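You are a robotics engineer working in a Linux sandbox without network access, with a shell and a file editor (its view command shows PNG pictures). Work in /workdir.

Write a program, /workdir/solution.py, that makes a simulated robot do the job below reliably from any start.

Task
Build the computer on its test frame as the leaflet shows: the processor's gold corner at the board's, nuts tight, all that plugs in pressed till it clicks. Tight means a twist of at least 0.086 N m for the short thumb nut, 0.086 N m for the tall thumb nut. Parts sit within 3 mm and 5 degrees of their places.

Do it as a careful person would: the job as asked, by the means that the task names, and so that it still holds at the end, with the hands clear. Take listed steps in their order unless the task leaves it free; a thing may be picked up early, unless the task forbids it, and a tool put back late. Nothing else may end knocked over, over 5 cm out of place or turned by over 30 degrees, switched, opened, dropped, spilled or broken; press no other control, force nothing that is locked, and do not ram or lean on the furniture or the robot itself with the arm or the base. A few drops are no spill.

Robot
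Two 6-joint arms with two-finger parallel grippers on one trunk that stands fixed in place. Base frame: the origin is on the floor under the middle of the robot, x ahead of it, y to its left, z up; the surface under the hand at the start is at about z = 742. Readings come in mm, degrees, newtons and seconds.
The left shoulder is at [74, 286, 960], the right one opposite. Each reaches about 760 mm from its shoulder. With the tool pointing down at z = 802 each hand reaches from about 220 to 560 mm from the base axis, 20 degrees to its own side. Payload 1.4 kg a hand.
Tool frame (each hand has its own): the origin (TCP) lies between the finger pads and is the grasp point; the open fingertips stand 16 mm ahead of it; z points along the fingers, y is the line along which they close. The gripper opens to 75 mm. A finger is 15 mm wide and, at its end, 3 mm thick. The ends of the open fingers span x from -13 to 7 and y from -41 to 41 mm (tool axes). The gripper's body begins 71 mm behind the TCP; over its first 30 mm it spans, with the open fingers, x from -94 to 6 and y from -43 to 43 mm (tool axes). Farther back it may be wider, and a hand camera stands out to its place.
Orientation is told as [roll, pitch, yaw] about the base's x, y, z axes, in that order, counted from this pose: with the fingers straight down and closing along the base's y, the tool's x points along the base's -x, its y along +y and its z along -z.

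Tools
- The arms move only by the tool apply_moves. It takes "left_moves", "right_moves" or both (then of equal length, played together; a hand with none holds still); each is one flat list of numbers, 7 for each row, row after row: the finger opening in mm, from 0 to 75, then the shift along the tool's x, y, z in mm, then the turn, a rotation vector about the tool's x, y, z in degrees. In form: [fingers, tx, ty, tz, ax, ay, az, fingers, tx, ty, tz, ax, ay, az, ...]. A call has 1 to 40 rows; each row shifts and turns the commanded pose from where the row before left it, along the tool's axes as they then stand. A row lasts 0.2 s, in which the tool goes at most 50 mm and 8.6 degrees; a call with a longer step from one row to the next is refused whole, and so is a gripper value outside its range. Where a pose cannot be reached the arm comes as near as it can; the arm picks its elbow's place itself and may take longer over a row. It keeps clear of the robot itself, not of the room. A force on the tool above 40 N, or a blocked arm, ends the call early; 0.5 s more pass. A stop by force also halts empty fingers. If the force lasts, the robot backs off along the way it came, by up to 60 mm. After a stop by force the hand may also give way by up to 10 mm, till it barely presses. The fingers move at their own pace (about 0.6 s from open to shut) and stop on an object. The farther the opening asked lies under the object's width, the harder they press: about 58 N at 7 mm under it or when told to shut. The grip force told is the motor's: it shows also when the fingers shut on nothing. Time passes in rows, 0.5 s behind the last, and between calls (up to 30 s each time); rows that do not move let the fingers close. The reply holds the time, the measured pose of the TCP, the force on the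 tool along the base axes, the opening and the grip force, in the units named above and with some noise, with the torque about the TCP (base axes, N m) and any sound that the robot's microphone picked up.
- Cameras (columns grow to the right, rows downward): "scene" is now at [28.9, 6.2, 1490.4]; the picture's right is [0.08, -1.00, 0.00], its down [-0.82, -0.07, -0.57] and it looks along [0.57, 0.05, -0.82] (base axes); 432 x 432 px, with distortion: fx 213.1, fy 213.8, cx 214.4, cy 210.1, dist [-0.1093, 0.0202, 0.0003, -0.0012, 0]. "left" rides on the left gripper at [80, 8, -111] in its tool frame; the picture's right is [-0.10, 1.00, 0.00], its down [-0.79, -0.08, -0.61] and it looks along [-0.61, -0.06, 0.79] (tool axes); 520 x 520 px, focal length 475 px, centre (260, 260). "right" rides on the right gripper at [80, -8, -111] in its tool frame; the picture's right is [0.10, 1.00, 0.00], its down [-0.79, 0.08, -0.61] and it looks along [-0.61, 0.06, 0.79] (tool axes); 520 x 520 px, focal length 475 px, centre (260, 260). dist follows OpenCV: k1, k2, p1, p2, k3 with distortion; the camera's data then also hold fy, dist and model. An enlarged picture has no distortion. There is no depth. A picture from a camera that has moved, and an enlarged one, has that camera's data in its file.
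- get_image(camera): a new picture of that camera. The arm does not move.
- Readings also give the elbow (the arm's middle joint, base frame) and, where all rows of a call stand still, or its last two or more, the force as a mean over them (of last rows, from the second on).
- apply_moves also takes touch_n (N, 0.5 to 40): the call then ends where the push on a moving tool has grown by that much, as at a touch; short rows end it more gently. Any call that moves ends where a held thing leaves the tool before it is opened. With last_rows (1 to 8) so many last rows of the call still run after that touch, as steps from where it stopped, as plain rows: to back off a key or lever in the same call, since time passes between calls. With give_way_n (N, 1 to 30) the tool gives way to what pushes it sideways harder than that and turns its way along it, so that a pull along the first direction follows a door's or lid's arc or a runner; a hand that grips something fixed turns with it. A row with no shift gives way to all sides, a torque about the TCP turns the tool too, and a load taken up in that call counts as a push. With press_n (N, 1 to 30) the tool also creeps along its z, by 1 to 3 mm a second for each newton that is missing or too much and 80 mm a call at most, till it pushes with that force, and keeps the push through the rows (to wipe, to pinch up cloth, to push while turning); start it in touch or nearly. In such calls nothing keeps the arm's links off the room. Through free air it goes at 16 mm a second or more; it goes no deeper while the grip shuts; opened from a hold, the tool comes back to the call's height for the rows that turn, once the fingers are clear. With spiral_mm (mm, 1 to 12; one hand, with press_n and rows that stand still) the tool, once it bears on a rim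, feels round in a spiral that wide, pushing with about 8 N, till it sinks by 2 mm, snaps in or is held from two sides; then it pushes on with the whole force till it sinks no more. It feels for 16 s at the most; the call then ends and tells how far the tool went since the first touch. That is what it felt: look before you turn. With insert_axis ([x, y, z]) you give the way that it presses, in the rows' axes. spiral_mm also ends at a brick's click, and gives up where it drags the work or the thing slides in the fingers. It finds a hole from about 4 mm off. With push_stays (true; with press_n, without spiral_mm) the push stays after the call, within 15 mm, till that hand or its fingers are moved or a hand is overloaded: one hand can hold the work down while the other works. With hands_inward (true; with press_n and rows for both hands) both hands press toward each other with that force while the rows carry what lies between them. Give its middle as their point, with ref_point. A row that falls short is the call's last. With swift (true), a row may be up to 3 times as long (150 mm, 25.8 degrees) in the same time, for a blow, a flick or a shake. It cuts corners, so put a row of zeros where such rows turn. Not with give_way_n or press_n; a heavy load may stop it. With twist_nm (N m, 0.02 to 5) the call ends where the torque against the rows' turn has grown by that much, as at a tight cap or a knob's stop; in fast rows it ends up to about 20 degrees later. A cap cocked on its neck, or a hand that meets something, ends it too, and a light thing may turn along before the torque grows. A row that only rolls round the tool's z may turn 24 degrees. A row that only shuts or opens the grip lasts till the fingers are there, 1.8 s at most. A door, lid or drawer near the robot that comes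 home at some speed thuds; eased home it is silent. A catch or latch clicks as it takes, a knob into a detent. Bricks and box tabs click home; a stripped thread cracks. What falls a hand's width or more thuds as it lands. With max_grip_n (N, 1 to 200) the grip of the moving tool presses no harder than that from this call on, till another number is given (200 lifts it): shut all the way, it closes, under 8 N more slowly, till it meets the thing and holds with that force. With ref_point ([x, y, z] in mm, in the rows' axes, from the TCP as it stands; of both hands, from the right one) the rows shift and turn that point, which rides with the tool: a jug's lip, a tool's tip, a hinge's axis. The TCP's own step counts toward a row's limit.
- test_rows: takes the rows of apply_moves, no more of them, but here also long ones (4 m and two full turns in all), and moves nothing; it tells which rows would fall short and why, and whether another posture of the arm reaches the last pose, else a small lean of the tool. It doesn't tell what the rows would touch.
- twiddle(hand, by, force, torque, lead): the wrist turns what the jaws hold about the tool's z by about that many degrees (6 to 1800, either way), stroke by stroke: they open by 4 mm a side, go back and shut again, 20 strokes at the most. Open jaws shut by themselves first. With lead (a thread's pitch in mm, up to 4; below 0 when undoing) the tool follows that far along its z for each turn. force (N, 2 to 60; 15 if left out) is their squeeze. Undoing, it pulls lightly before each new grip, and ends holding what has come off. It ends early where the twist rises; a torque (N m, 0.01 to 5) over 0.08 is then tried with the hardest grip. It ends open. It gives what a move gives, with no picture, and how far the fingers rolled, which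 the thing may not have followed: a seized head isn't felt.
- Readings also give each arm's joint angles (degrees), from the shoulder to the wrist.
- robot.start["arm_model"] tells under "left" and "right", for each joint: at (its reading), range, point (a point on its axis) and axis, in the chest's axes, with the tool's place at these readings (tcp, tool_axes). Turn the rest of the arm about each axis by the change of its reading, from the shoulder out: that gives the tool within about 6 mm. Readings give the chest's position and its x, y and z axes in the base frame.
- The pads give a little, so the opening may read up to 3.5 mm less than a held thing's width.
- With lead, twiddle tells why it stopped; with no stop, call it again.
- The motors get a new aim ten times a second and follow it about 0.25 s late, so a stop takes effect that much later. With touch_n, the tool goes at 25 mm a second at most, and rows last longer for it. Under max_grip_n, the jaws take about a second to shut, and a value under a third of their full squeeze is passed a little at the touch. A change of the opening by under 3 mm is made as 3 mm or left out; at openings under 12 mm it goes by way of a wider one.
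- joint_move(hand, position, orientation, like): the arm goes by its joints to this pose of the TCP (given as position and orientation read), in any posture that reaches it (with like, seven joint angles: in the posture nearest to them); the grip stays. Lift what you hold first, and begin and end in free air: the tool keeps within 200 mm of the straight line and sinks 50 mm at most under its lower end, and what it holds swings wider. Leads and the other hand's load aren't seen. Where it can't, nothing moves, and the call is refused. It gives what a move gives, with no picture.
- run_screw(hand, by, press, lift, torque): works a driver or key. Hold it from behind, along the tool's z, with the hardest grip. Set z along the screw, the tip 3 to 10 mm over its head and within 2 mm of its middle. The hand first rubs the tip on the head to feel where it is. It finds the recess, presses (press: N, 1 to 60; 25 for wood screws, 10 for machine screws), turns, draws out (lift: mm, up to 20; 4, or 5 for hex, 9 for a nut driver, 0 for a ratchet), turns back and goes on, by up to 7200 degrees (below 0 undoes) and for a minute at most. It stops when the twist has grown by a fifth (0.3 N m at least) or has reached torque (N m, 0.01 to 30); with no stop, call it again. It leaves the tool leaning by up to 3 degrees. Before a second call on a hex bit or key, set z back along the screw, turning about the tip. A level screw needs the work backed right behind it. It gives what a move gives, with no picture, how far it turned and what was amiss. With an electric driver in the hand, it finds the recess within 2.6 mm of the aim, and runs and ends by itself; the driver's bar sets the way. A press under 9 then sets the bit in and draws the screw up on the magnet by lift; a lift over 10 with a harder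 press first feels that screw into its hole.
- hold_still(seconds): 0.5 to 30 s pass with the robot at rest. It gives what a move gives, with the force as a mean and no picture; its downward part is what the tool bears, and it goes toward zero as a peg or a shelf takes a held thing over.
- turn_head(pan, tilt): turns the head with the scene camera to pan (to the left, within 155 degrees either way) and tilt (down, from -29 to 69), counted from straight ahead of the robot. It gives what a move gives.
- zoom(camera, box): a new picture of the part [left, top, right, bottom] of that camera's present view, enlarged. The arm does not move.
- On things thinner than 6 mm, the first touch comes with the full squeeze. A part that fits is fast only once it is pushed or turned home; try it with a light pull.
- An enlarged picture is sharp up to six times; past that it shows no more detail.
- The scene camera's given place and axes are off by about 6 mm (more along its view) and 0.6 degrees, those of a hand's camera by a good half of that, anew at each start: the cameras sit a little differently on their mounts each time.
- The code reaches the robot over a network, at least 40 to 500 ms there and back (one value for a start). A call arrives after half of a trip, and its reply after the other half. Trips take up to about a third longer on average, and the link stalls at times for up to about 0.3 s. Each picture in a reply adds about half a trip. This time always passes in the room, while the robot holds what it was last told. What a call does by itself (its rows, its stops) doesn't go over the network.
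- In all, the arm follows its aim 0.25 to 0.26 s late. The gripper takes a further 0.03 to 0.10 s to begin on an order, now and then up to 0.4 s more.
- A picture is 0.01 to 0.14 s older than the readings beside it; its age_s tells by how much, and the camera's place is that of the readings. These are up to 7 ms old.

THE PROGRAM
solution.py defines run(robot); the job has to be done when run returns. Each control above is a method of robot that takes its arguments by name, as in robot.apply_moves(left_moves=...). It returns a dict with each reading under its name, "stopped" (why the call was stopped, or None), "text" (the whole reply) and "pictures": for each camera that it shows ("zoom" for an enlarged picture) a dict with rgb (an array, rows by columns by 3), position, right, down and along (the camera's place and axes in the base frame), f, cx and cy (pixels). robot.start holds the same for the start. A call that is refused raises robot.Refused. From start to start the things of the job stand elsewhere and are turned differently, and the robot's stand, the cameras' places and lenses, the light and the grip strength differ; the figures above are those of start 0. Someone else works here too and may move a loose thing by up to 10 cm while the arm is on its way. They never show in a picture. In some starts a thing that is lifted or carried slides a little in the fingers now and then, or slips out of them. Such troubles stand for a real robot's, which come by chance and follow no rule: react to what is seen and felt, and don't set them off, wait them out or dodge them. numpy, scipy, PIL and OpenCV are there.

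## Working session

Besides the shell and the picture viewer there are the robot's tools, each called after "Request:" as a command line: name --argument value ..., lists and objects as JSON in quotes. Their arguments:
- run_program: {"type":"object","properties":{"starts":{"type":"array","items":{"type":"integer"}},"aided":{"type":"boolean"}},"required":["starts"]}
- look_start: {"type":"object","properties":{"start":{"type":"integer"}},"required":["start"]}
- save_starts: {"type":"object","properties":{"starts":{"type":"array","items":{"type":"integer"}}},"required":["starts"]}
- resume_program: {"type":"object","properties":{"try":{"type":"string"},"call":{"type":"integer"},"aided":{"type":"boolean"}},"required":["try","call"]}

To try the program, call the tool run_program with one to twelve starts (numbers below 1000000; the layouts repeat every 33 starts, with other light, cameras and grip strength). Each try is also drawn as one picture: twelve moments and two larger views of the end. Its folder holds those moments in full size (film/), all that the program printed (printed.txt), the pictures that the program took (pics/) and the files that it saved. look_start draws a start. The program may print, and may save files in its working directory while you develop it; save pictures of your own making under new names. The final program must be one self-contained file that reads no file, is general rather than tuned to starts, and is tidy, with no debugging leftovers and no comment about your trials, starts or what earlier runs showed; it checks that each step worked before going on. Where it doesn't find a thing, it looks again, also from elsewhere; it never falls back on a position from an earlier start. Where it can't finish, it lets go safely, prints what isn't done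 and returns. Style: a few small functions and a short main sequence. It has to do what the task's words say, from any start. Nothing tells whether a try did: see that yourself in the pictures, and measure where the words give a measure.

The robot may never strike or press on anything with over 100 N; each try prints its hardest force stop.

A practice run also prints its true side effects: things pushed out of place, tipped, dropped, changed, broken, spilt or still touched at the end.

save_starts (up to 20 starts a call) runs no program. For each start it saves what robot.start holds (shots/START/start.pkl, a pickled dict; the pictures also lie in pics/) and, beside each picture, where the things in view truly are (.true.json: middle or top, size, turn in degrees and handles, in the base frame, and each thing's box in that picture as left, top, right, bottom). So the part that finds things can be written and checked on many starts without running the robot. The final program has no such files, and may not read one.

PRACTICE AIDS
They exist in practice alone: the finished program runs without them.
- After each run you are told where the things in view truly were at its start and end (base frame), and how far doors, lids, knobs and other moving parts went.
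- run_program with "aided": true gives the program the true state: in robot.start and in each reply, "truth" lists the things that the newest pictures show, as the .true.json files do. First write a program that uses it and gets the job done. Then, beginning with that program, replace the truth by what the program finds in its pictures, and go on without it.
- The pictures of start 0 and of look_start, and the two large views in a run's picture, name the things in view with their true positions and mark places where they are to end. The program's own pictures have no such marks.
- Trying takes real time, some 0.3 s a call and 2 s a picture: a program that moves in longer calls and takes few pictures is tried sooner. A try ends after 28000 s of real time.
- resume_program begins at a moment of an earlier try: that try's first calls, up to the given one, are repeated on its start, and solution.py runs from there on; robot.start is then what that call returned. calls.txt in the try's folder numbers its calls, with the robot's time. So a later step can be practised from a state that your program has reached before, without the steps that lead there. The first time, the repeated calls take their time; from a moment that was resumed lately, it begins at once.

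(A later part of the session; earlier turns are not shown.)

View /tmp/m.png

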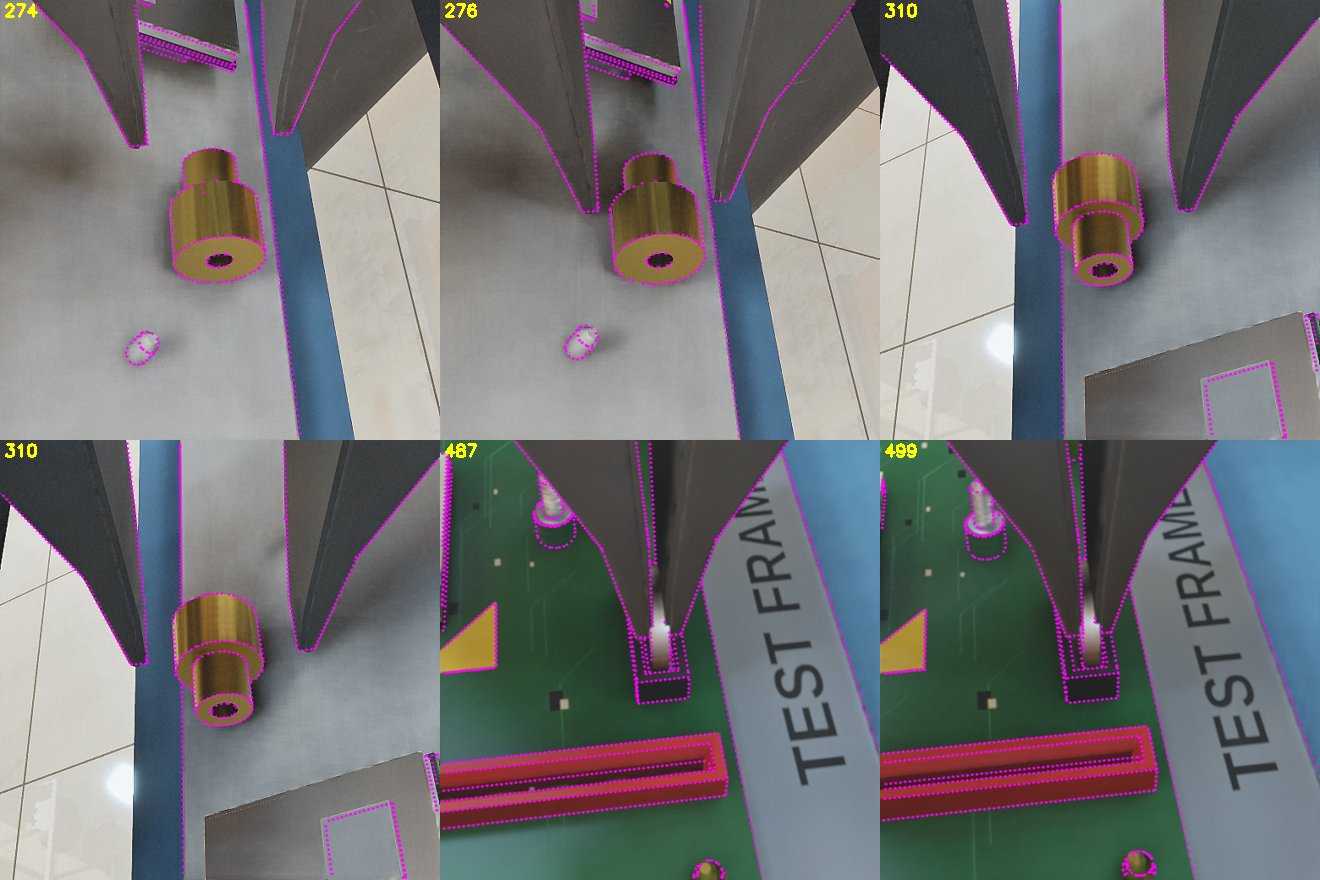

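```bash
cd /workdir; ls; wc -l src/*; cat src/80_skills.py
```

```text
exp
mont.py
pics
runs
shots
solution.py
src
start0
   125 src/10_geom.py
    78 src/20_models.py
    87 src/25_parts.py
   206 src/30_vision.py
    56 src/40_kin.py
   226 src/50_world.py
   181 src/55_search.py
    85 src/57_room.py
   156 src/60_arm.py
   163 src/65_bench.py
    81 src/70_find.py
   340 src/75_plan.py
   334 src/80_skills.py
   159 src/85_fit.py
    88 src/90_main.py
  2365 total


# ---------------------------------------------------------------- looking closely

def outlooks(arm, points, heights, distances, pitches):
    """Tool poses in which the arm's camera faces some points: the poses, their costs, the camera's offsets and the lines of sight."""
    targets = [shift(*-apply(shift(80, 0, -111) @ turn(y=-27), distance * Z)) for distance in distances]
    poses = np.array([shift(*points.mean(0)) @ turn(z=yaw) @ turn(x=sway) @ turn(y=pitch) @ OVER @ target
                      for yaw in range(0, 360, 15) for sway in (-30, 0, 30) for pitch in pitches for target in targets])
    cost = reach_cost(arm, shift(z=-20) @ poses, heights, [75])
    cost += np.random.default_rng(arm.bench.attempt).random(len(cost)) * min(arm.bench.attempt, 3)
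    poses, cost = poses[np.isfinite(cost)], cost[np.isfinite(cost)]
    eyes = (poses @ arm.camera.local)[:, :3, 3]
    lines, blocked = heights.sight(points, eyes)
    return poses, cost + 4 * blocked, eyes - points.mean(0), lines


def viewpoints(bench, arms, point, count, distance):
    """One of the arms and tool poses from which its camera sees a point, from well different sides."""
    heights, found = bench.heights(*bench.arms), []
    for arm in arms:
        poses, cost, eyes, _ = outlooks(arm, (point + 4 * Z)[None], heights, (distance, distance + 65), (-40, -20, 0, 20))
        if len(poses):
            cost, total, chosen = cost + norm(eyes, axis=1) / 60 + 3 * (.7 - unit(eyes)[:, 2]).clip(0), 0, []
            for _ in range(count):
                total, chosen = total + cost.min(), chosen + [poses[cost.argmin()]]
                cost = cost + 12 * (unit(eyes) @ unit(eyes[cost.argmin()]) - .4).clip(0)
            found.append((total, arm, chosen))
    return min(found, key=lambda f: f[0], default=(0, None, []))[1:]


def look_from(arm, pose):
    arm.opening = 75
    arm.travel(pose)
    return arm.bench.look(arm)


def calibrate(bench, arms):
    """Has each of these hands look at the frame and at its tray, to learn anew where it truly is."""
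    for arm in arms:
        arm.other().park()
        arm.forget()
        arm.misses, tray = 0, bench.trays[bench.arms.index(arm)]
        for thing, count in ((bench.frame, 2), (tray, 1)):
            for pose in viewpoints(bench, [arm], apply(thing.pose(), thing.solids[0].points.mean(0)), count, 380)[1]:
                look_from(arm, pose)


def post_watcher(bench, part, pose):
    """Sends the free hand to where it sees a held part at this pose from the side. Gives the arms that can then see it."""
    arm, other, tool, points = part.holder(), part.holder().other(), pose @ inv(part.local), apply(pose, part.kind.dots)
    points = points[np.argsort(points[:, 2])[np.linspace(0, len(points) // 2, 10).astype(int)]]
    poses, cost, eyes, lines = outlooks(other, points, bench.heights(part, *bench.arms), (300, 380, 465), (-45, -30, -15, 0))
    hidden = np.any([distance_to(solids, apply(inv(at), lines)) < 2 for solids, at in gripper(tool, arm.gap)], (0, 3))
    cost += (4 * hidden.mean(1) + norm(eyes, axis=1) / 200 - 1.5 * (unit(eyes) @ tool[:3, 1]) ** 2
             + 3 * (unit(eyes) @ unit((tool @ arm.camera.local)[:3, 3] - points.mean(0))) ** 2)
    order = np.argsort(cost)
    for k in order[apart((arm.shoulder, tool), (other.shoulder, poses[order])) > 200][:40]:
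        way = np.array([other.pose_at(joints) for joints in other.route(poses[k])[::-3]])
        if apart((arm.shoulder, tool), (other.shoulder, way)).min() > 200 and clearance(tool[None], 75, way, 75, 7).min() > 45:
            note('  watcher', cost[k], eyes[k])
            look_from(other, poses[k])
            return other, arm
    note('  watcher', 99., 0)
    return arm,


def inspect(bench, part):
    """Looks at a stray part from two sides and finds anew how it lies, there or nearby. Tells whether it is found."""
    last = part.middle()
    for _ in range(3):
        middle, size, wide, close = part.middle(), part.kind.size, [], []
        arm, poses = viewpoints(bench, bench.arms, middle, 2, max(190, 1.65 * size + 60))
        for pose in poses:
            arm.other().park()
            wide.append(look_from(arm, pose))
            close.append(bench.picture(arm, middle + (size / 2 + 18) * np.r_[np.eye(3), -np.eye(3)]))
        if close and spot(bench, part, close, middle, 18 + size / 6):
            part.turn_round(close, 0)
            if False not in bench.world.observe(part, close[-1]):
                part.stray = False
                return True
        if not (wide and spot(bench, part, wide, middle, 115)):
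            break
    part.missed.append(last)
    return False


def find(bench, part):
    """Makes sure where a stray part is: about where it was, else wherever the head or a hand sees it."""
    last, (x, y, z) = part.middle(), bench.table.place()
    for again in (False, True, True):
        if again:
            part.solids = None
            survey(bench)
        if part.solids and inspect(bench, part):
            return
    for point in sorted(grid(x + 60, x + MAT_DEPTH, y - MAT_WIDTH + 70, y, 170, z), key=lambda point: norm(point - last)):
        arm, poses = viewpoints(bench, bench.arms, point, 1, 330)
        for pose in poses:
            arm.other().park()
            part.solids = None
            if spot(bench, part, [look_from(arm, pose)], point, 115) and inspect(bench, part):
                return
    part.solids = None
    raise Trouble(f'the {part.name} is not in sight')


# ---------------------------------------------------------------- taking parts, passing them on and setting them down

def close_on(bench, part, hold):
    """Shuts the fingers on a part, which from then on moves with the hand."""
    arm, part.stray = hold.arm, not part.holder()
    arm.grip(0, 30 if part.kind is PROCESSOR else 200)
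    if not max(hold.width - 4.5, 1) < arm.gap < hold.width + 1.5:
        part.missed.append(part.middle())
        raise Trouble(f'the fingers missed the {part.name}')
    part.stray = False
    part.hand_to(arm)
    part.loosen((.3, 2, .3, 3, 1, 3), arm.pose(), arm.place())
    bench.world.impose(part, arm, arm.pose() @ inv(hold.tool), (50, .15, 50, .4, 50, .4), arm.pose() @ shift(z=8))
    arm.load = part


def take(bench, part, hold):
    """Picks a part up."""
    arm, low = hold.arm, -1.6 if part.kind in (PROCESSOR, BEEPER, *NUTS) else -.7

    def grasp(height):
        tool = part.pose() @ hold.tool
        return shift(*height * (Z - tool[2, 1] * tool[:3, 1])) @ tool

    arm.other().park()
    arm.opening = opening_for(hold.width)
    tips, heights = np.concatenate(hand_dots(arm.opening)[:2]), bench.heights(bench.chest, *bench.arms)
    out = way_out(apply(grasp(0), tips))
    above = 3 - heights.headroom(np.array([grasp(0), out @ grasp(0)]), tips, 6).min().clip(max=0)
    arm.travel(out @ grasp(above + 25))
    bench.look(arm)
    view = bench.picture(arm, apply(part.pose(), part.kind.points))
    if False in bench.world.observe(part, view) or part.turn_round([view]):
        part.stray = True
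        raise Trouble(f'the {part.name} is not as it was')
    arm.glide(out @ grasp(above))
    bench.examine([arm], part)
    arm.reach(out @ grasp(above), 2.5)
    arm.glide(grasp(above), grasp(low))
    bench.examine([arm], part)
    height = arm.place()[2]
    arm.reach(grasp(low), 1.5, 1)
    if min(height, arm.place()[2]) > grasp(3)[2, 3]:
        part.stray = True
        raise Trouble(f'the fingers do not get down beside the {part.name}')
    arm.reach(grasp(low), 1.5, 2)
    if heights.headroom(grasp(0)[None], tips, -2)[0] < (4 if part.kind is BOARD else 2):
        arm.land([arm.pose()], 1.5, arm.tip())
    note('  grasp off', step_to(grasp(0), arm.pose()))
    close_on(bench, part, hold)
    arm.lift(45)


def pass_on(bench, part, hold, meeting):
    """Passes a part from the hand that holds it to the other."""
    giver, taker = part.holder(), hold.arm
    taker.park()
    giver.travel(meeting @ inv(part.local))
    bench.examine([giver], part)
    taker.opening = opening_for(hold.width)
    taker.travel(part.pose() @ hold.tool @ shift(z=-100))
    try:
        for back in (45, 22, 0):
            taker.glide(part.pose() @ hold.tool @ shift(z=-back))
            views = bench.examine([taker, giver], part)
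            if not views and back == 45:
                part.stray = True
                raise Trouble(f'the {part.name} is not seen in the hand')
            for view in views:
                bench.world.observe(view.camera.parent.other(), view)
        taker.reach(part.pose() @ hold.tool, 1.5)
        note('  pass off', step_to(part.pose() @ hold.tool, taker.pose()))
        close_on(bench, part, hold)
    finally:
        free = giver if taker.load else taker
        free.release()
        free.glide(free.pose() @ shift(z=-100))
        free.park()


def fetch(bench, part, way):
    if not part.holder():
        take(bench, part, way.holds[0])
    if way.meeting is not None:
        pass_on(bench, part, way.holds[1], way.meeting)


def let_go(bench, part, parent):
    """Opens the hand without a push on the part, which stays on the parent, and draws the hand up."""
    arm = part.holder()
    part.hand_to(parent)
    part.loosen((.7, .7, .7, 1.5, 1.5, 1.5))
    arm.load = None
    arm.push(arm.pose(), -Z, part.place())
    arm.release()
    arm.lift(50)


def set_down(bench, part, pose):
    arm, sunk = part.holder(), -bench.heights(part, bench.chest, *bench.arms).headroom(pose[None], part.kind.feet, -2)[0]
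    arm.other().park()
    arm.travel(shift(z=25 + max(sunk, 0)) @ pose @ inv(part.local))
    bench.look(arm)
    bench.examine([arm], part)
    arm.glide(shift(z=6) @ pose @ inv(part.local))
    arm.land([shift(z=-1) @ pose @ inv(part.local)], 2, part.middle())
    part.stray = True
    let_go(bench, part, None)


def put_aside(bench, part, kept_free=()):
    """Takes a part to a free place, not under any of these poses of the frame."""
    note('aside', part.name)
    if part.stray:
        find(bench, part)
    part.level()
    way = Planner(bench, part).to_rest(kept_free)
    fetch(bench, part, way)
    set_down(bench, part, way.goal)


def shove(bench, part):
    """Pushes or drags a part with shut fingertips to a freer place."""
    arm, pose, move, force, end = shove_for(bench, part)
    tool, arm.opening = inv(part.pose()) @ pose, 40
    arm.other().park()
    arm.travel(shift(z=45) @ pose)
    bench.look(arm)
    bench.examine([arm], part)
    arm.grip(0)
    start, part.stray = part.pose() @ tool, True
    arm.reach(shift(z=part.middle()[2] - apply(start, TIP * Z)[2] + 20) @ start, 2)
    arm.land([start], force, arm.tip())
    for share in np.linspace(0, 1, int(norm(move) / 15) + 2)[1:]:
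        goal = shift(*share * move) @ start
        if not arm.push(goal, (1 + force / 2) * unit(move) - force * Z, arm.tip()) or norm(step_to(arm.pose(), goal)[:2]) > 25:
            break
    part.put(None, about(part.place(), share * step_to(part.pose(), end)) @ part.pose(), (3,) * 6, stray=True)
    arm.push(arm.pose(), 0 * Z, arm.tip())
    arm.lift(45)
    arm.release()


def make_room(bench, part):
    """Takes away the loose neighbour that most keeps the hands from a part or, if that does not help, shoves the part."""
    def cost(other):
        planner = Planner(bench, part, without=other)
        return planner.least(planner.start)

    if part.holder():
        return put_aside(bench, part)
    near = [other for other in bench.parts if other.solids and not other.fitted and 0 < norm(other.middle() - part.middle()) < 250]
    other = min(near, key=lambda other: cost(other) + other.kind.weight / 4, default=None)
    if cost(other) < cost(None) - .3 and bench.attempt % 3 < 2:
        return put_aside(bench, other, [shift(*part.place())])
    shove(bench, part)


def bring(bench, part, parent, seat):
    """Gets a part into a hand that can take it to its seat. Gives the seat, turned as suits that hand."""
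    for fair in (10, 15, 25, 50):
        if part.stray:
            find(bench, part)
        part.level()
        goal = parent.pose() @ seat
        way = Planner(bench, part, goal).to_seat(fair)
        if not np.isfinite(way.cost):
            make_room(bench, part)
            continue
        note('way', [(h.arm.side, h.width, h.tool[:3, 3], round(180 - tilt_of(part.pose() @ h.tool))) for h in way.holds], way.cost, way.goal[:3, 3])
        fetch(bench, part, way)
        if norm(way.goal[:3, 3] - goal[:3, 3]) < 1:
            return seat @ inv(goal) @ way.goal
        set_down(bench, part, way.goal)
    raise Trouble(f'the {part.name} does not come to hand')


# ---------------------------------------------------------------- drawing the frame within reach

def draw_frame(bench, move):
    """Draws the frame over the mat with both hands, pulling the harder the more it lags."""
    frame, pair = bench.frame, handles(bench, move)
    note('handles', move, [(h.width, h.tool[:3, 3], round(180 - tilt_of(h.tool))) for h in pair])
    bench.arms[1].park()
    for arm, tool, width in pair:
        arm.opening = opening_for(width + 2)
        for go, height in ((arm.travel, 45), (arm.glide, 20)):
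            go(shift(z=height) @ frame.pose() @ tool)
            bench.look(arm)
        arm.reach(frame.pose() @ tool, 2)
    for arm in bench.arms:
        arm.grip(0)
    if not all(width - 4.5 < arm.gap < width + 2 for arm, _, width in pair):
        raise Trouble('the fingers missed the frame')
    starts, before, pulls = [arm.pose() for arm in bench.arms], np.array([arm.tip() for arm in bench.arms]), [6 * unit(move)] * 2
    for share in np.r_[np.linspace(0, 1, int(norm(move) / 20) + 2)[1:], 1, 1]:
        aims = [arm.joints_at(shift(*share * move) @ start) + arm.bias + lead(arm.side, arm.joints, pull, arm.tip())
                for arm, start, pull in zip(bench.arms, starts, pulls)]
        bench.play({arm: np.linspace(arm.aim, aim, 5)[1:] for arm, aim in zip(bench.arms, aims)})
        after = np.array([arm.tip() for arm in bench.arms])
        lags = (before + share * move - after) * [1, 1, 0]
        pulls = (pulls + .05 * lags).clip(-13, 13)
        if share == 1 and norm(lags, axis=1).max() < 5:
            break
    note('  lag', *lags, *pulls)
    angle = np.degrees(np.arcsin(np.cross(unit(before[1] - before[0]), unit(after[1] - after[0]))[2]))
    frame.local = about(before.mean(0), np.r_[(after - before).mean(0)[:2], 0, 0, 0, angle]) @ frame.local
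    frame.loosen((3, 3, .2, .05, .05, 1.5))
    for arm in bench.arms:
        arm.push(arm.pose(), 0 * Z, arm.tip())
        arm.release()
    for arm in bench.arms:
        arm.lift(60)
        bench.look(arm)


def bring_frame_near(bench):
    """Clears the frame's way and draws it nearer, as long as that helps."""
    for _ in range(3):
        move = best_move(bench)
        if not move.any() or bench.attempt > 3:
            return
        for part in bench.parts:
            if part.holder() or part.solids and not part.parent and swept(bench, part, move[None])[0]:
                put_aside(bench, part, [shift(*share * move) @ bench.frame.pose() for share in (.25, .5, .75, 1)])
        draw_frame(bench, move)
```

```bash
cd /workdir; cat src/85_fit.py src/90_main.py
```

```text
# ---------------------------------------------------------------- fitting parts

def offset(part, parent, seat):
    """How far a part is beside its seat, and how far the points of its underside are above their places there."""
    pose = inv(parent.pose()) @ part.pose()
    return (pose - seat)[:2, 3], (apply(pose, part.kind.sole) - apply(seat, part.kind.sole))[:, 2]


def sits(part, parent, seat):
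    """Whether a part that does not plug in has gone down over its posts or into its socket; a nut, as far as its thread."""
    beside, above = offset(part, parent, seat)
    if part.kind in NUTS:
        return norm(beside) < 2.5 and above.max() < part.kind.entry - max(.5, norm(beside) - .3)
    return norm(beside) < 2.5 and above.max() < min(part.kind.entry - 1, 3)


def press(bench, part, parent, seat):
    """Presses a held part down; one that plugs in, harder and harder until it clicks or goes astray."""
    arm, clicks, start = part.holder(), bench.clicks, part.place()
    goal = shift(z=-offset(part, parent, seat)[1].mean()) @ arm.pose()
    for force in range(6, 32, 5) if part.kind.clicks else [5]:
        able = arm.push(goal, -force * Z, start)
        note('  pressed', force, part.place() - start, arm.force)
        if bench.clicks > clicks or not able or norm((part.place() - start)[:2]) > 3 + force / 10 + part.kind.entry / 5:
            break
    if part.kind.clicks and bench.clicks <= clicks:
        arm.push(arm.pose(), -Z, start)
        part.unsettle()


def insert(bench, part, parent, seat):
    """Dips a held part into its seat until it goes in, and presses it home. Gives the arms that watch."""
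    arm, entry, clicks, grasp = part.holder(), part.kind.entry, bench.clicks, part.local
    aside, rim, astray = np.zeros(2), 0, False

    def tool(height):
        return parent.pose() @ shift(*aside, entry + height) @ seat @ inv(part.local)

    def watch():
        seen = bench.clicks > clicks or bench.examine(watchers, part, parent, seat)
        note('  off', step_to(seat, inv(parent.pose()) @ part.pose()))
        return seen

    def home():
        return bench.clicks > clicks if part.kind.clicks else sits(part, parent, seat)

    arm.other().park()
    arm.travel(tool(20))
    bench.look(arm)
    watchers = post_watcher(bench, part, tool(4) @ part.local)
    if not watch() and len(watchers) > 1:
        part.stray = True
        raise Trouble(f'the {part.name} is not seen in the hand')
    for attempt in range(9):
        if norm(turn_of(inv(grasp) @ part.local)) > 15:
            raise Trouble(f'the {part.name} has turned in the fingers')
        if astray:
            arm.lift(14 + max(entry - offset(part, parent, seat)[1].min(), 0))
        if astray or attempt % 3 == 0:
            arm.glide(tool(5 + rim))
            watch()
            arm.reach(tool(3 + rim), 2.5)
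        arm.land([tool(3 + rim)] * 2 + [tool(-1.5)], 3, part.place())
        note('  pecked', step_to(seat, inv(parent.pose()) @ part.pose()), aside)
        part.loosen((.2, .1, .3, .2, .7, .2), arm.pose(), arm.place())
        parent.loosen((.2, .2, 0, 0, 0, .05))
        watch()
        beside, above = offset(part, parent, seat)
        rim, astray = np.clip(above.mean() - entry, 0, 6), norm(beside) > (4 if above.min() < entry - 1 else 7)
        if not home() and part.kind not in NUTS and norm(beside) < 3.5 and above.mean() < entry + (.7 + attempt if norm(beside) < 1.3 else -1.5):
            press(bench, part, parent, seat)
            watch()
            beside, above = offset(part, parent, seat)
            astray = norm(beside) > 4
            if part.kind.clicks and not home() and not astray and above.max() < entry - 2 and off_centre(arm.pose(), part.pose()) > 25:
                let_go(bench, part, parent)
                raise Trouble(f'the {part.name} has to be pressed nearer to its middle')
        if home():
            return watchers
        spiral = apply(turn(z=137.5 * (attempt + 9 * bench.attempt)), (.3 + .1 * attempt) * X)[:2]
        aside = (aside - .45 * beside.clip(-4, 4) + spiral).clip(-2.5, 2.5)
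    raise Trouble(f'the {part.name} did not go into its seat')


def fit_part(bench, part, parent, seat):
    """Puts a part on its seat and makes sure that it is there."""
    if part.stray:
        find(bench, part)
    if part.kind.clicks or part.holder() or not sits(part, parent, seat):
        seat = bring(bench, part, parent, seat)
        watchers = insert(bench, part, parent, seat)
        part.fitted, clicks = part.kind.clicks, bench.clicks
        let_go(bench, part, parent)
        if part.kind.clicks:
            part.fitted = bench.clicks >= clicks
        else:
            views = bench.examine(watchers, part, parent, seat)
            note('  seated', step_to(seat, part.local))
            part.fitted = bool(views) and sits(part, parent, seat) and not part.turn_round(views)
        if not part.fitted:
            part.stray = True
            raise Trouble(f'the {part.name} does not sit')
    part.fitted = True


def strokes_for(bench, part, pose):
    """An arm, its opening and its tool's poses, against the nut's seat, through the best stroke that turns the nut clockwise."""
    heights, head, found = bench.heights(part, *bench.arms), shift(z=part.kind.points[:, 2].max() - 2.5), []
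    for arm, pitch, opening in itertools.product(bench.arms, (-14, 0, -25, -32), (30, 24)):
        tools = np.array([head @ turn(z=-a) @ turn(y=pitch) @ OVER @ shift(z=4 - TIP) for a in np.arange(0, 360, 7.2)])
        cost = reach_cost(arm, pose @ tools, heights, [opening]) + abs(pitch + 14) / 50 + (30 - opening) / 10
        for count, first in itertools.product(range(7, 32, 2), range(len(tools))):
            chosen = (first + np.arange(count)) % len(tools)
            found.append((cost[chosen].max() + 60 / count, arm, opening, tools[chosen]))
    cost, *best = min(found, key=lambda f: f[0])
    note('  tighten', cost, best[0].side, best[1], len(best[2]), 180 - tilt_of(best[2][0]))
    if not np.isfinite(cost):
        raise Trouble(f'no hand can turn the {part.name}')
    return best


def stroke(part, arm, opening, poses, test):
    """Turns a nut through one stroke and goes back. With test, tells whether it resisted a twist above the one asked for."""
    def turn_through(way, **options):
        return arm.follow(arm.led(way) + lead(arm.side, way, -2 * Z, part.place()), **options)

    arm.reach(poses[0], 2)
    arm.grip(0, 45)
    if not 12 < arm.gap < 18:
        part.fitted, part.stray = False, True
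        raise Trouble(f'the fingers missed the {part.name}')
    way = arm.joints_at(poses)
    resisted = test and bool(turn_through(way[1:4], expected='torque grew', twist_nm=.1)['stopped'])
    way = way[:9:2] if resisted else way[::2]
    turn_through(way[1 + test:], swift=True)
    note('  stroke', test, resisted, step_to(arm.pose_at(way[-1]), arm.pose()), arm.gap)
    arm.opening = opening
    arm.move(way[::-1], [arm.aim], swift=True, max_grip_n=200)
    return resisted


def tighten(bench, part, parent, seat):
    """Turns a nut down on its post until it is so tight that the fingers slip on it and it twice resists the test."""
    arm, opening, tools = strokes_for(bench, part, parent.pose() @ seat)
    arm.other().park()
    arm.opening, resisted = opening, 0
    for go, height in ((arm.travel, 30), (arm.glide, 16)):
        go(shift(z=height) @ parent.pose() @ seat @ tools[0])
        bench.look(arm)
    for count, turned in enumerate(np.arange(0, 6000, 7.2 * (len(tools) - 1))):
        if count % 4 == 3:
            bench.look(arm)
        resisted = resisted + 1 if stroke(part, arm, opening, parent.pose() @ seat @ tools, bool(turned > 1700)) else 0
        if resisted == 2:
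            return arm.lift(40)
    part.fitted, part.stray = False, True
    raise Trouble(f'the {part.name} does not get tight')


# ---------------------------------------------------------------- the job

TRIES = 8


def mount(bench, part, parent, seat):
    """One step of the leaflet."""
    if not part.fitted:
        fit_part(bench, part, parent, seat)
    part.settle(parent, seat, (.5, .5, .2, .05, .05, .25))
    if part.kind in NUTS:
        tighten(bench, part, parent, seat)


def check_supply(bench):
    """Nothing holds the power supply in its seat: looks at it again, and puts it back if it has been knocked."""
    part = next(part for part in bench.parts if part.kind is SUPPLY)
    arm, poses = viewpoints(bench, bench.arms, part.middle(), 1, 330)
    for pose in poses * part.fitted:
        arm.other().park()
        look_from(arm, pose)
        part.loosen((1, 1, 1, 2, 2, 1))
        part.fitted = bool(bench.examine([arm], part, bench.frame, SUPPLY_SEAT)) and sits(part, bench.frame, SUPPLY_SEAT)
        part.stray = not part.fitted
        note('  supply', part.fitted, step_to(SUPPLY_SEAT, part.local))
    mount(bench, part, bench.frame, SUPPLY_SEAT)


def recover(bench):
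    """After some trouble, gets both hands clear, with what they still hold, and looks over the table."""
    for arm in bench.arms:
        if not arm.load:
            arm.release()
    for arm in bench.arms:
        if arm.place()[2] < 900 or arm.adrift:
            arm.lift(40)
    if bench.attempt % 3 == 0 or not any(arm.load for arm in bench.arms):
        survey(bench)
    calibrate(bench, [arm for arm in bench.arms if not arm.load and (arm.misses or bench.attempt % 3 == 0)])
    for arm in bench.arms:
        if arm.load and arm.load.stray:
            arm.load.stray = False
            put_aside(bench, arm.load)


def persist(action, bench, *arguments):
    """Does something, and tries again after any trouble."""
    for bench.attempt in range(TRIES):
        try:
            if bench.attempt:
                recover(bench)
            return action(bench, *arguments)
        except Exception as trouble:
            note('TROUBLE', trouble if isinstance(trouble, Trouble) else traceback.format_exc()[-600:].replace('\n', ' '))
            if bench.attempt == TRIES - 1:
                raise


def stand_down(bench):
    """Sets down what a hand still holds and takes both hands away."""
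    for arm in bench.arms:
        if arm.load:
            put_aside(bench, arm.load)
    for arm in bench.arms:
        arm.park()


def run(robot):
    bench, steps = Bench(robot), list(STEPS)
    try:
        bench.face_table()
        persist(survey, bench)
        persist(calibrate, bench, bench.arms)
        persist(bring_frame_near, bench)
        while steps:
            kind, on_board, seat = steps[0]
            part = next(part for part in bench.parts if part.kind is kind and not part.fitted)
            persist(mount, bench, part, bench.board if on_board else bench.frame, seat)
            steps.pop(0)
        persist(check_supply, bench)
    except Exception as trouble:
        print(f'Stopped: {trouble}. Not fitted:', ', '.join(kind.name for kind, _, _ in steps))
            recover(bench)
        persist(stand_down, bench)
```

```bash
cd /workdir; cat src/60_arm.py src/65_bench.py src/40_kin.py
```

```text
# ---------------------------------------------------------------- moving the arms

class Trouble(Exception):
    """A step did not go as planned."""


class Arm(Hand):
    """A hand that can be moved. Its aim, the commanded joints, has to lead the joints by a bias, by their drag and for its load."""

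    def __init__(self, bench, side):
        super().__init__(bench.world, side)
        self.bench, self.load, self.opening, self.checks, self.misses, self.adrift = bench, None, 75., 0, 0, False
        self.read(bench.robot.start)
        self.aim, self.bias, self.drag, self.vague = self.joints, np.zeros(6), np.zeros(6), 9.

    def read(self, reply):
        reading = shift(*reply[self.side + '_position'])
        reading[:3, :3] = Rotation.from_euler('xyz', reply[self.side + '_orientation'], degrees=True).as_matrix() * [-1, 1, -1]
        self.take(reading)
        self.gap, self.force = reply[self.side + '_finger_gap'], np.array(reply[self.side + '_contact_force'])

    def other(self):
        return next(arm for arm in self.bench.arms if arm is not self)

    def tip(self):
        return apply(self.pose(), TIP * Z)

    def dots(self):
        """Points on the gripper and on its load."""
        if not self.load:
            return np.concatenate(hand_dots(self.opening))
        return np.concatenate([*hand_dots(self.gap), apply(self.load.local, self.load.kind.dots)])

    def steps(self, aims, pace=1.):
        """The aims with enough between them that each is one row from the one before."""
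        found, last = [], self.aim
        for aim in np.clip(aims, RANGES[:, 0] + 1, RANGES[:, 1] - 1):
            step = jacobian(self.side, last) @ (aim - last) / pace
            count = int(max(norm(step[:3]) / 40, norm(step[3:]) / 8.1, abs(aim - last).max() / 12 / pace)) + 1
            found += list(np.linspace(last, aim, count + 1)[1:])
            last = aim
        return found

    def rows(self, aims):
        poses = chain(self.side, np.array([self.aim, *aims]))[0]
        return [round(float(v), 4) for step in inv(poses[:-1]) @ poses[1:] for v in (self.opening, *step[:3, 3], *turn_of(step))]

    def follow(self, aims, expected=None, **options):
        return self.bench.play({self: self.steps(aims, 2.5 if options.get('swift') else 1)}, expected, **options)

    def grip(self, opening, force=200):
        self.opening = opening
        self.follow([self.aim], max_grip_n=force)

    def release(self):
        self.load = None
        self.grip(self.opening or opening_for(self.gap + 1))

    def line(self, *poses):
        """The joints along the straight ways from pose to pose."""
        found = [self.pose()]
        for pose in poses:
            start, step = found[-1], step_to(found[-1], pose)
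            count = int(max(norm(step[:3]) / 15, norm(step[3:]) / 5)) + 1
            found += [about(start[:3, 3], step * (k + 1) / count) @ start for k in range(count)]
        return self.joints_at(np.array(found[1:]))

    def holding(self, joints):
        """The aim that holds the arm, with its load, at these joints."""
        if not self.load:
            return joints + self.bias
        middle = apply(chain(self.side, joints)[0] @ self.load.local, self.load.kind.middle)
        return joints + self.bias + lead(self.side, joints, self.load.kind.weight * Z, middle)

    def led(self, way):
        """The aims that bring the joints along a way."""
        aims = []
        for last, joints in zip([self.joints, *way], way):
            self.drag = np.where(abs(joints - last) > .03, DRAG * np.sign(joints - last), self.drag)
            aims.append(self.holding(joints) + self.drag)
        return aims

    def move(self, way, first=(), **options):
        """Leads the joints along a way, after some first aims, and learns the bias from where they stop."""
        start = self.place()
        self.follow([*first, *self.led(way)], **options)
        self.vague += .25 + (norm(self.place() - start) / 70) ** 2
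        self.vague /= self.vague + 1
        self.bias = (self.bias + self.vague * (self.aim - self.drag - self.holding(self.joints))).clip(-9, 9)

    def glide(self, *poses):
        self.move(self.line(*poses))

    def reach(self, pose, within, times=3):
        """Glides to a pose, again if the fingertips are not within so many mm of their place."""
        for _ in range(times):
            if norm(apply(pose, TIP * Z) - self.tip()) > within:
                self.glide(pose)

    def land(self, poses, force, point):
        """Glides through the poses and at the last presses straight down with a force, at a point."""
        aims = self.led(self.line(*poses))
        self.follow(aims + [aims[-1] + lead(self.side, self.joints, -share * force * Z, point) for share in (0, .5, 1)])

    def push(self, pose, force, point):
        """Pushes with a force at a point, as if the hand were to stay in this pose. Tells whether the arm could."""
        aim = self.holding(self.joints_at(pose)) + lead(self.side, self.joints, force, point)
        reply = self.follow(np.linspace(self.aim, aim, 5)[1:], 'out of reach|stopped')
        return not reply['stopped'] and 'out of reach' not in reply['text']

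    def lift(self, height):
        """Goes straight up, also with a new load, and there sets the robot's commanded pose anew if it may be off."""
        out = way_out(apply(self.pose(), self.dots()))
        if out[0, 3] > 2:
            self.move(self.line(shift(z=10) @ self.pose(), shift(z=10) @ out @ self.pose()), expected='out of reach')
        goal = shift(z=height) @ self.pose()
        for _ in range(4):
            self.vague += 9
            self.move(self.line(goal), expected='out of reach')
            if self.place()[2] > goal[2, 3] - max(8, height / 4):
                break
        else:
            raise Trouble(f'the {self.side} hand is caught')
        if self.adrift:
            aim, pose, self.adrift = self.joints, chain(self.side, self.joints)[0], False
            angles = Rotation.from_matrix(pose[:3, :3] * [-1, 1, -1]).as_euler('xyz', degrees=True)
            self.bench.call('joint_move', hand=self.side, position=pose[:3, 3].tolist(), orientation=angles.tolist(),
                            like=np.insert(aim, 2, 0).tolist())
            self.aim, self.bias = aim, self.bias + aim - self.holding(self.joints)

    def route(self, pose):
        """The joints on a way up, over everything and down to a pose."""
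        goal, heights = self.joints_at(pose), self.bench.heights(self.load, *self.bench.arms)
        poses = np.array([self.pose_at(q) for q in np.linspace(self.joints, goal, int(abs(goal - self.joints).max() / 3) + 3)])
        room = min(20 + self.load.kind.size / 6, 42) if self.load else 20
        height = poses[:, 2, 3] + np.maximum(room - heights.headroom(poses, self.dots(), 18), 10 - heights.wrist_room(self, poses)).clip(0)
        poses[:, 2, 3] = np.minimum(np.maximum.accumulate(height), np.maximum.accumulate(height[::-1])[::-1])
        over = self.joints_at(poses)
        over = np.r_[over[:1], over[:-1:2], over[-1:], over[-1:]]
        down = [shift(z=z) @ pose for z in np.arange(0, max(poses[-1, 2, 3] - pose[2, 3], 1), 25)[::-1]]
        return np.clip(np.r_[self.line(poses[0]), over, self.joints_at(np.array(down))], RANGES[:, 0] + 3, RANGES[:, 1] - 3)

    def travel(self, pose):
        if not self.load and self.gap > self.opening + 9:
            self.grip(self.opening)
        self.vague += 2
        self.move(self.route(pose))
        if self.load:
            self.load.loosen((.5, .1, .5, .3, 1, .3), self.pose(), self.place())

    def park(self):
        pose = shift(150, 520 * SIDE[self.side], 1000) @ turn(z=40 * SIDE[self.side]) @ OVER
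        if norm(pose[:3, 3] - self.place()) > 40:
            self.travel(pose)


# ---------------------------------------------------------------- the bench: the robot and all that it knows

class Part(Thing):
    """One part of the computer. It has no shape in the world while it is not known where it is."""

    def __init__(self, world, kind):
        super().__init__(world, kind.name, None)
        self.kind, self.stray, self.fitted, self.missed = kind, True, False, []

    def holder(self):
        return self.parent if isinstance(self.parent, Hand) else None

    def put(self, parent, local, doubt, stray=False):
        self.settle(parent, local, doubt)
        self.solids, self.stray = self.kind.solids, stray

    def unsettle(self):
        super().unsettle()
        if not self.holder() and self.kind is not BOARD:
            self.loosen((2, 2, 1.5, 4, 4, 4))

    def middle(self):
        return apply(self.pose(), self.kind.middle)

    def turn_round(self, views, margin=.22):
        """Corrects the part's pose if its colours show that it is the other way round. Tells whether they do."""
        scene, pose = self.world.bodies([self]), self.pose()
        for twin in self.kind.twins:
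            votes = sum((favour(view, scene, self.solids, pose, pose @ twin) for view in views), [])
            note('  twin', len(votes), sum(votes) / (len(votes) + 45))
            if sum(votes) / (len(votes) + 45) > margin:
                self.local, margin = inv(self.base()) @ pose @ twin, sum(votes) / (len(votes) + 45)
        return not np.allclose(pose, self.pose())

    def level(self):
        """Turns a round part that lies about its own axis, so that its y is level."""
        up = self.pose()[2, :3]
        if len(self.kind.turns) > 4 and abs(up[2]) < .9:
            self.local = self.local @ turn(z=np.degrees(np.arctan2(up[1], up[0])))


class Bench:
    def __init__(self, robot):
        self.robot, self.world, self.clicks, self.attempt = robot, World(), 0, 0
        self.arms = [Arm(self, side) for side in SIDE]
        self.head, self.table, self.frame, *self.trays = (
            Thing(self.world, name, None) for name in ('head', 'table', 'frame', 'left tray', 'right tray'))
        self.chest, self.parts = Thing(self.world, 'chest', CHEST), []
        for tray, homes in zip(self.trays, (LEFT_HOMES, RIGHT_HOMES)):
            for kind, home in homes:
                self.parts.append(Part(self.world, kind))
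                self.parts[-1].settle(tray, home, (1, 1, .3, .1, .1, .5) if kind in (BOARD, PROCESSOR) else (.7, 1, .4, .7, 2.5, 1))
                self.parts[-1].stray = False
        self.parts += [Part(self.world, kind) for kind in STRAYS]
        self.board = self.parts[0]
        self.lenses = {name: {**picture, 'size': len(picture['rgb'])} for name, picture in robot.start['pictures'].items()}

    def call(self, name, **arguments):
        reply = getattr(self.robot, name)(**arguments)
        for arm in self.arms if 'left_position' in reply else ():
            arm.read(reply)
        words = re.findall(r'\w+', reply.get('text', ''))
        self.clicks += ('snap' in words) - ('pop' in words)
        return reply

    def play(self, aims, expected=None, **options):
        """Leads one arm or both through their aims. Raises Trouble if the robot stops early or falls short, unless that is expected."""
        count = max(map(len, aims.values()))
        aims = {arm: list(way) + [way[-1]] * (count - len(way)) for arm, way in aims.items()}
        for first in range(0, count, 40):
            rows = {arm.side + '_moves': arm.rows(way[first:first + 40]) for arm, way in aims.items()}
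            reply = self.call('apply_moves', **rows, **options)
            short = re.search(r'out of reach.*?row (\d+)', reply['text'])
            for arm, way in aims.items():
                arm.aim = way[first:first + (int(short[1]) if short else 40)][-1]
                arm.adrift |= bool(short or reply['stopped'])
                if reply['stopped']:
                    arm.aim, arm.bias, arm.vague = arm.joints, np.zeros(6), 9.
                    arm.adrift = 'now the measured one' not in reply['text']
            self.check_loads()
            if short or reply['stopped']:
                if expected and re.search(expected, reply['text']):
                    break
                raise Trouble(reply['stopped'] or 'a pose was out of reach')
        return reply

    def check_loads(self):
        """Raises Trouble if a part has slipped out of a hand, and then takes it to lie right below."""
        for arm in self.arms:
            if arm.load and arm.gap < .8:
                part, arm.load = arm.load, None
                fall = self.heights(part, self.chest, *self.arms).headroom(part.pose()[None], part.kind.feet, -2)[0]
                part.put(None, shift(z=-fall) @ part.pose(), (3,) * 6, stray=True)
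                raise Trouble(f'the {part.name} has slipped out of the hand')

    def heights(self, *without):
        return Heights(self.world.bodies(without))

    def face_table(self):
        self.call('turn_head', pan=0, tilt=60)
        self.head.settle(None, self.picture().told, (5, 5, 8, .6, .6, .6))

    def picture(self, arm=None, points=None):
        """A view of a hand's camera (the head's if none), enlarged round these points if there are any."""
        name, camera = (arm.side, arm.camera) if arm else ('scene', self.head)
        if points is None:
            view = View(self.call('get_image', camera=name)['pictures'][name], camera)
        else:
            view = View(self.call('zoom', camera=name, box=self.box_round(name, camera, points))['pictures']['zoom'], camera)
        if arm:
            arm.take(view.told @ inv(MOUNT[name]))
        view.pose = camera.pose()
        return view

    def pixels_of(self, name, camera, points):
        lens, local = self.lenses[name], apply(inv(camera.pose()), points)
        flat, (k1, k2, *_) = local[:, :2] / np.maximum(local[:, 2:], 1), lens.get('dist', (0, 0))
        square = (flat ** 2).sum(1, keepdims=True)
        return [lens['cx'], lens['cy']] + lens['f'] * flat * (1 + k1 * square + k2 * square ** 2), lens['size']

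    def box_round(self, name, camera, points):
        pixels, size = self.pixels_of(name, camera, points)
        pixels = pixels.clip(0, size)
        least = size / 2 * max(self.lenses[name]['f'] / norm(points.mean(0) - camera.place()) / 6.5, .18)
        half = min(max(np.ptp(pixels, axis=0).max() / 2 + size / 25, least), size / 2)
        centre = np.clip((pixels.min(0) + pixels.max(0)) / 2, half, size - half)
        return [float(v) for v in np.r_[centre - half, centre + half]]

    def look(self, arm):
        """Learns from the large things in a hand camera's view where the camera is, and where they are. Gives the view."""
        view, hands = self.picture(arm), [body for hand in self.arms for body in hand.bodies()]
        found = [self.world.observe(thing, view)[0] for thing in (self.frame, self.board, *self.trays) if thing.solids
                 and not isinstance(thing.parent, Arm) and len(outline(view, thing.bodies(), hands)[0]) > 150]
        arm.misses = 0 if any(found) else arm.misses + (False in found)
        if arm.misses == 2:
            raise Trouble(f'the {arm.side} hand has lost its bearings')
        if not arm.load and arm.gap > 14 and arm.checks < 6:
            arm.checks += any(self.world.observe(arm, view))
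        return view

    def examine(self, arms, part, parent=None, seat=None):
        """Fits a part to an enlarged picture from each arm, after the parent if that has a seat for it. Gives the views that show the part."""
        points = apply(part.pose(), part.kind.points)
        if parent:
            points = np.r_[points, apply(parent.pose() @ seat, grid(-25, 26, -25, 26, 50))]
        views = [self.picture(arm, points) for arm in arms]
        for arm, view in zip(arms, views):
            if parent and False in self.world.observe(parent, view, whole=self.frame, least=.17):
                arm.unsettle()
        return list(itertools.compress(views, self.world.observe(part, *views)))

    def overview(self):
        """A sharp view of the whole table from the head."""
        (low, high), pictures = np.sort(self.pixels_of('scene', self.head, grid(165, 790, -580, 600, 20, TABLE_TOP))[0], 0)[[0, -1]], []
        size = self.lenses['scene']['size']
        side = max(size / 6, (high[1] - low[1]) / 2 + 4)
        for left in np.linspace(low[0], high[0] - side, int((high[0] - low[0]) / (side - 8)) + 1).clip(0, size - side):
            for top in (low[1], high[1] - side):
                box = [float(v) for v in (left, top, left + side, top + side)]
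                pictures.append(self.call('zoom', camera='scene', box=box)['pictures']['zoom'])
        return mosaic(pictures, self.head)


# ---------------------------------------------------------------- the arms' geometry

SIDE = {'left': 1, 'right': -1}
RANGES = np.array([[-148, 173], [-88, 118], [25, 172], [-88, 88], [2, 178], [-118, 118]])
STIFFNESS = np.array([80, 80, 80, 12, 10, 10])  # N m per radian
DRAG = np.array([.13, .38, .14, .08, .27, .15])  # degrees by which friction holds each joint back


def joints_for(side, poses):
    """The six joint angles that put the tool at a pose (or at each of many); the arm is stretched out where it is too far."""
    s, x, y, z = SIDE[side], poses[..., :3, 0], poses[..., :3, 1], poses[..., :3, 2]
    wrist = poses[..., :3, 3] - 166.4 * z - 44 * x - [60, 300 * s, 960]
    heading = np.arctan2(wrist[..., 1], wrist[..., 0])
    ahead = unit(wrist * [1, 1, 0])
    pitch = np.arctan2((z * ahead).sum(-1), z[..., 2]) % (2 * np.pi)
    r, h = (wrist * ahead).sum(-1) - 20 - 73.8 * np.sin(pitch), wrist[..., 2] - 73.8 * np.cos(pitch)
    bend = np.arccos(np.clip((r * r + h * h - 264 ** 2 - 252.2 ** 2) / (2 * 264 * 252.2), -1, np.cos(np.radians(12))))
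    shoulder = np.arctan2(r, h) - np.arctan2(252.2 * np.sin(bend), 264 + 252.2 * np.cos(bend))
    elbow = bend + np.radians(13.76)
    k = np.cos(pitch)[..., None] * ahead - np.sin(pitch)[..., None] * Z
    sway = np.arcsin(np.clip(np.cross(ahead, z)[..., 2], -1, 1))
    return np.degrees(np.stack([-s * heading, shoulder, elbow, pitch - shoulder - elbow, np.pi / 2 + s * sway,
                                s * np.arctan2((k * y).sum(-1), (k * x).sum(-1))], -1))


def strain(joints):
    """A cost that grows as the joints near the ends of their ranges; infinite where they leave no room for corrections."""
    room = np.minimum(joints - RANGES[:, 0], RANGES[:, 1] - joints)
    return np.where(room.min(-1) < 4, np.inf, (6 / np.maximum(room, 4) ** 2 * [4, 4, 30, 4, 4, 4]).sum(-1))


def chain(side, joints):
    """The tool's pose at these joint angles (or at each set of many), and each joint's place and axis."""
    s, angles = SIDE[side], np.moveaxis(np.radians(joints - np.array([0, 0, 0, 0, 90, 0])), -1, 0)[..., None, None]
    pose, places, axes = shift(60, 300 * s, 960) + 0 * angles[0], [], []
    for offset, axis, angle in zip((0 * X, 20 * X, 264 * Z, 245 * Z - 60 * X, 73.8 * Z, 0 * X), (-s * Z, Y, Y, Y, -s * X, -s * Z), angles):
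        (x, y, z), pose = axis, pose @ shift(*offset)
        places.append(pose[..., :3, 3])
        axes.append(pose[..., :3, :3] @ axis)
        skew = np.array([[0, -z, y, 0], [z, 0, -x, 0], [-y, x, 0, 0], [0, 0, 0, 0]])
        pose = pose @ (np.eye(4) + np.sin(angle) * skew + (1 - np.cos(angle)) * (skew @ skew))
    return pose @ shift(44, 0, 166.4), np.stack(places, -2), np.stack(axes, -2)


def jacobian(side, joints):
    """Shift (mm) and turn (degrees) of the tool per degree of each joint."""
    pose, places, axes = chain(side, joints)
    return np.c_[np.radians(np.cross(axes, pose[:3, 3] - places)), axes].T


def lead(side, joints, force, point):
    """By how many degrees the commanded joints have to lead the joints for the hand to push with a force at a point."""
    _, places, axes = chain(side, joints)
    return np.degrees(np.cross(axes, point - places) @ force / 1000 / STIFFNESS)
```

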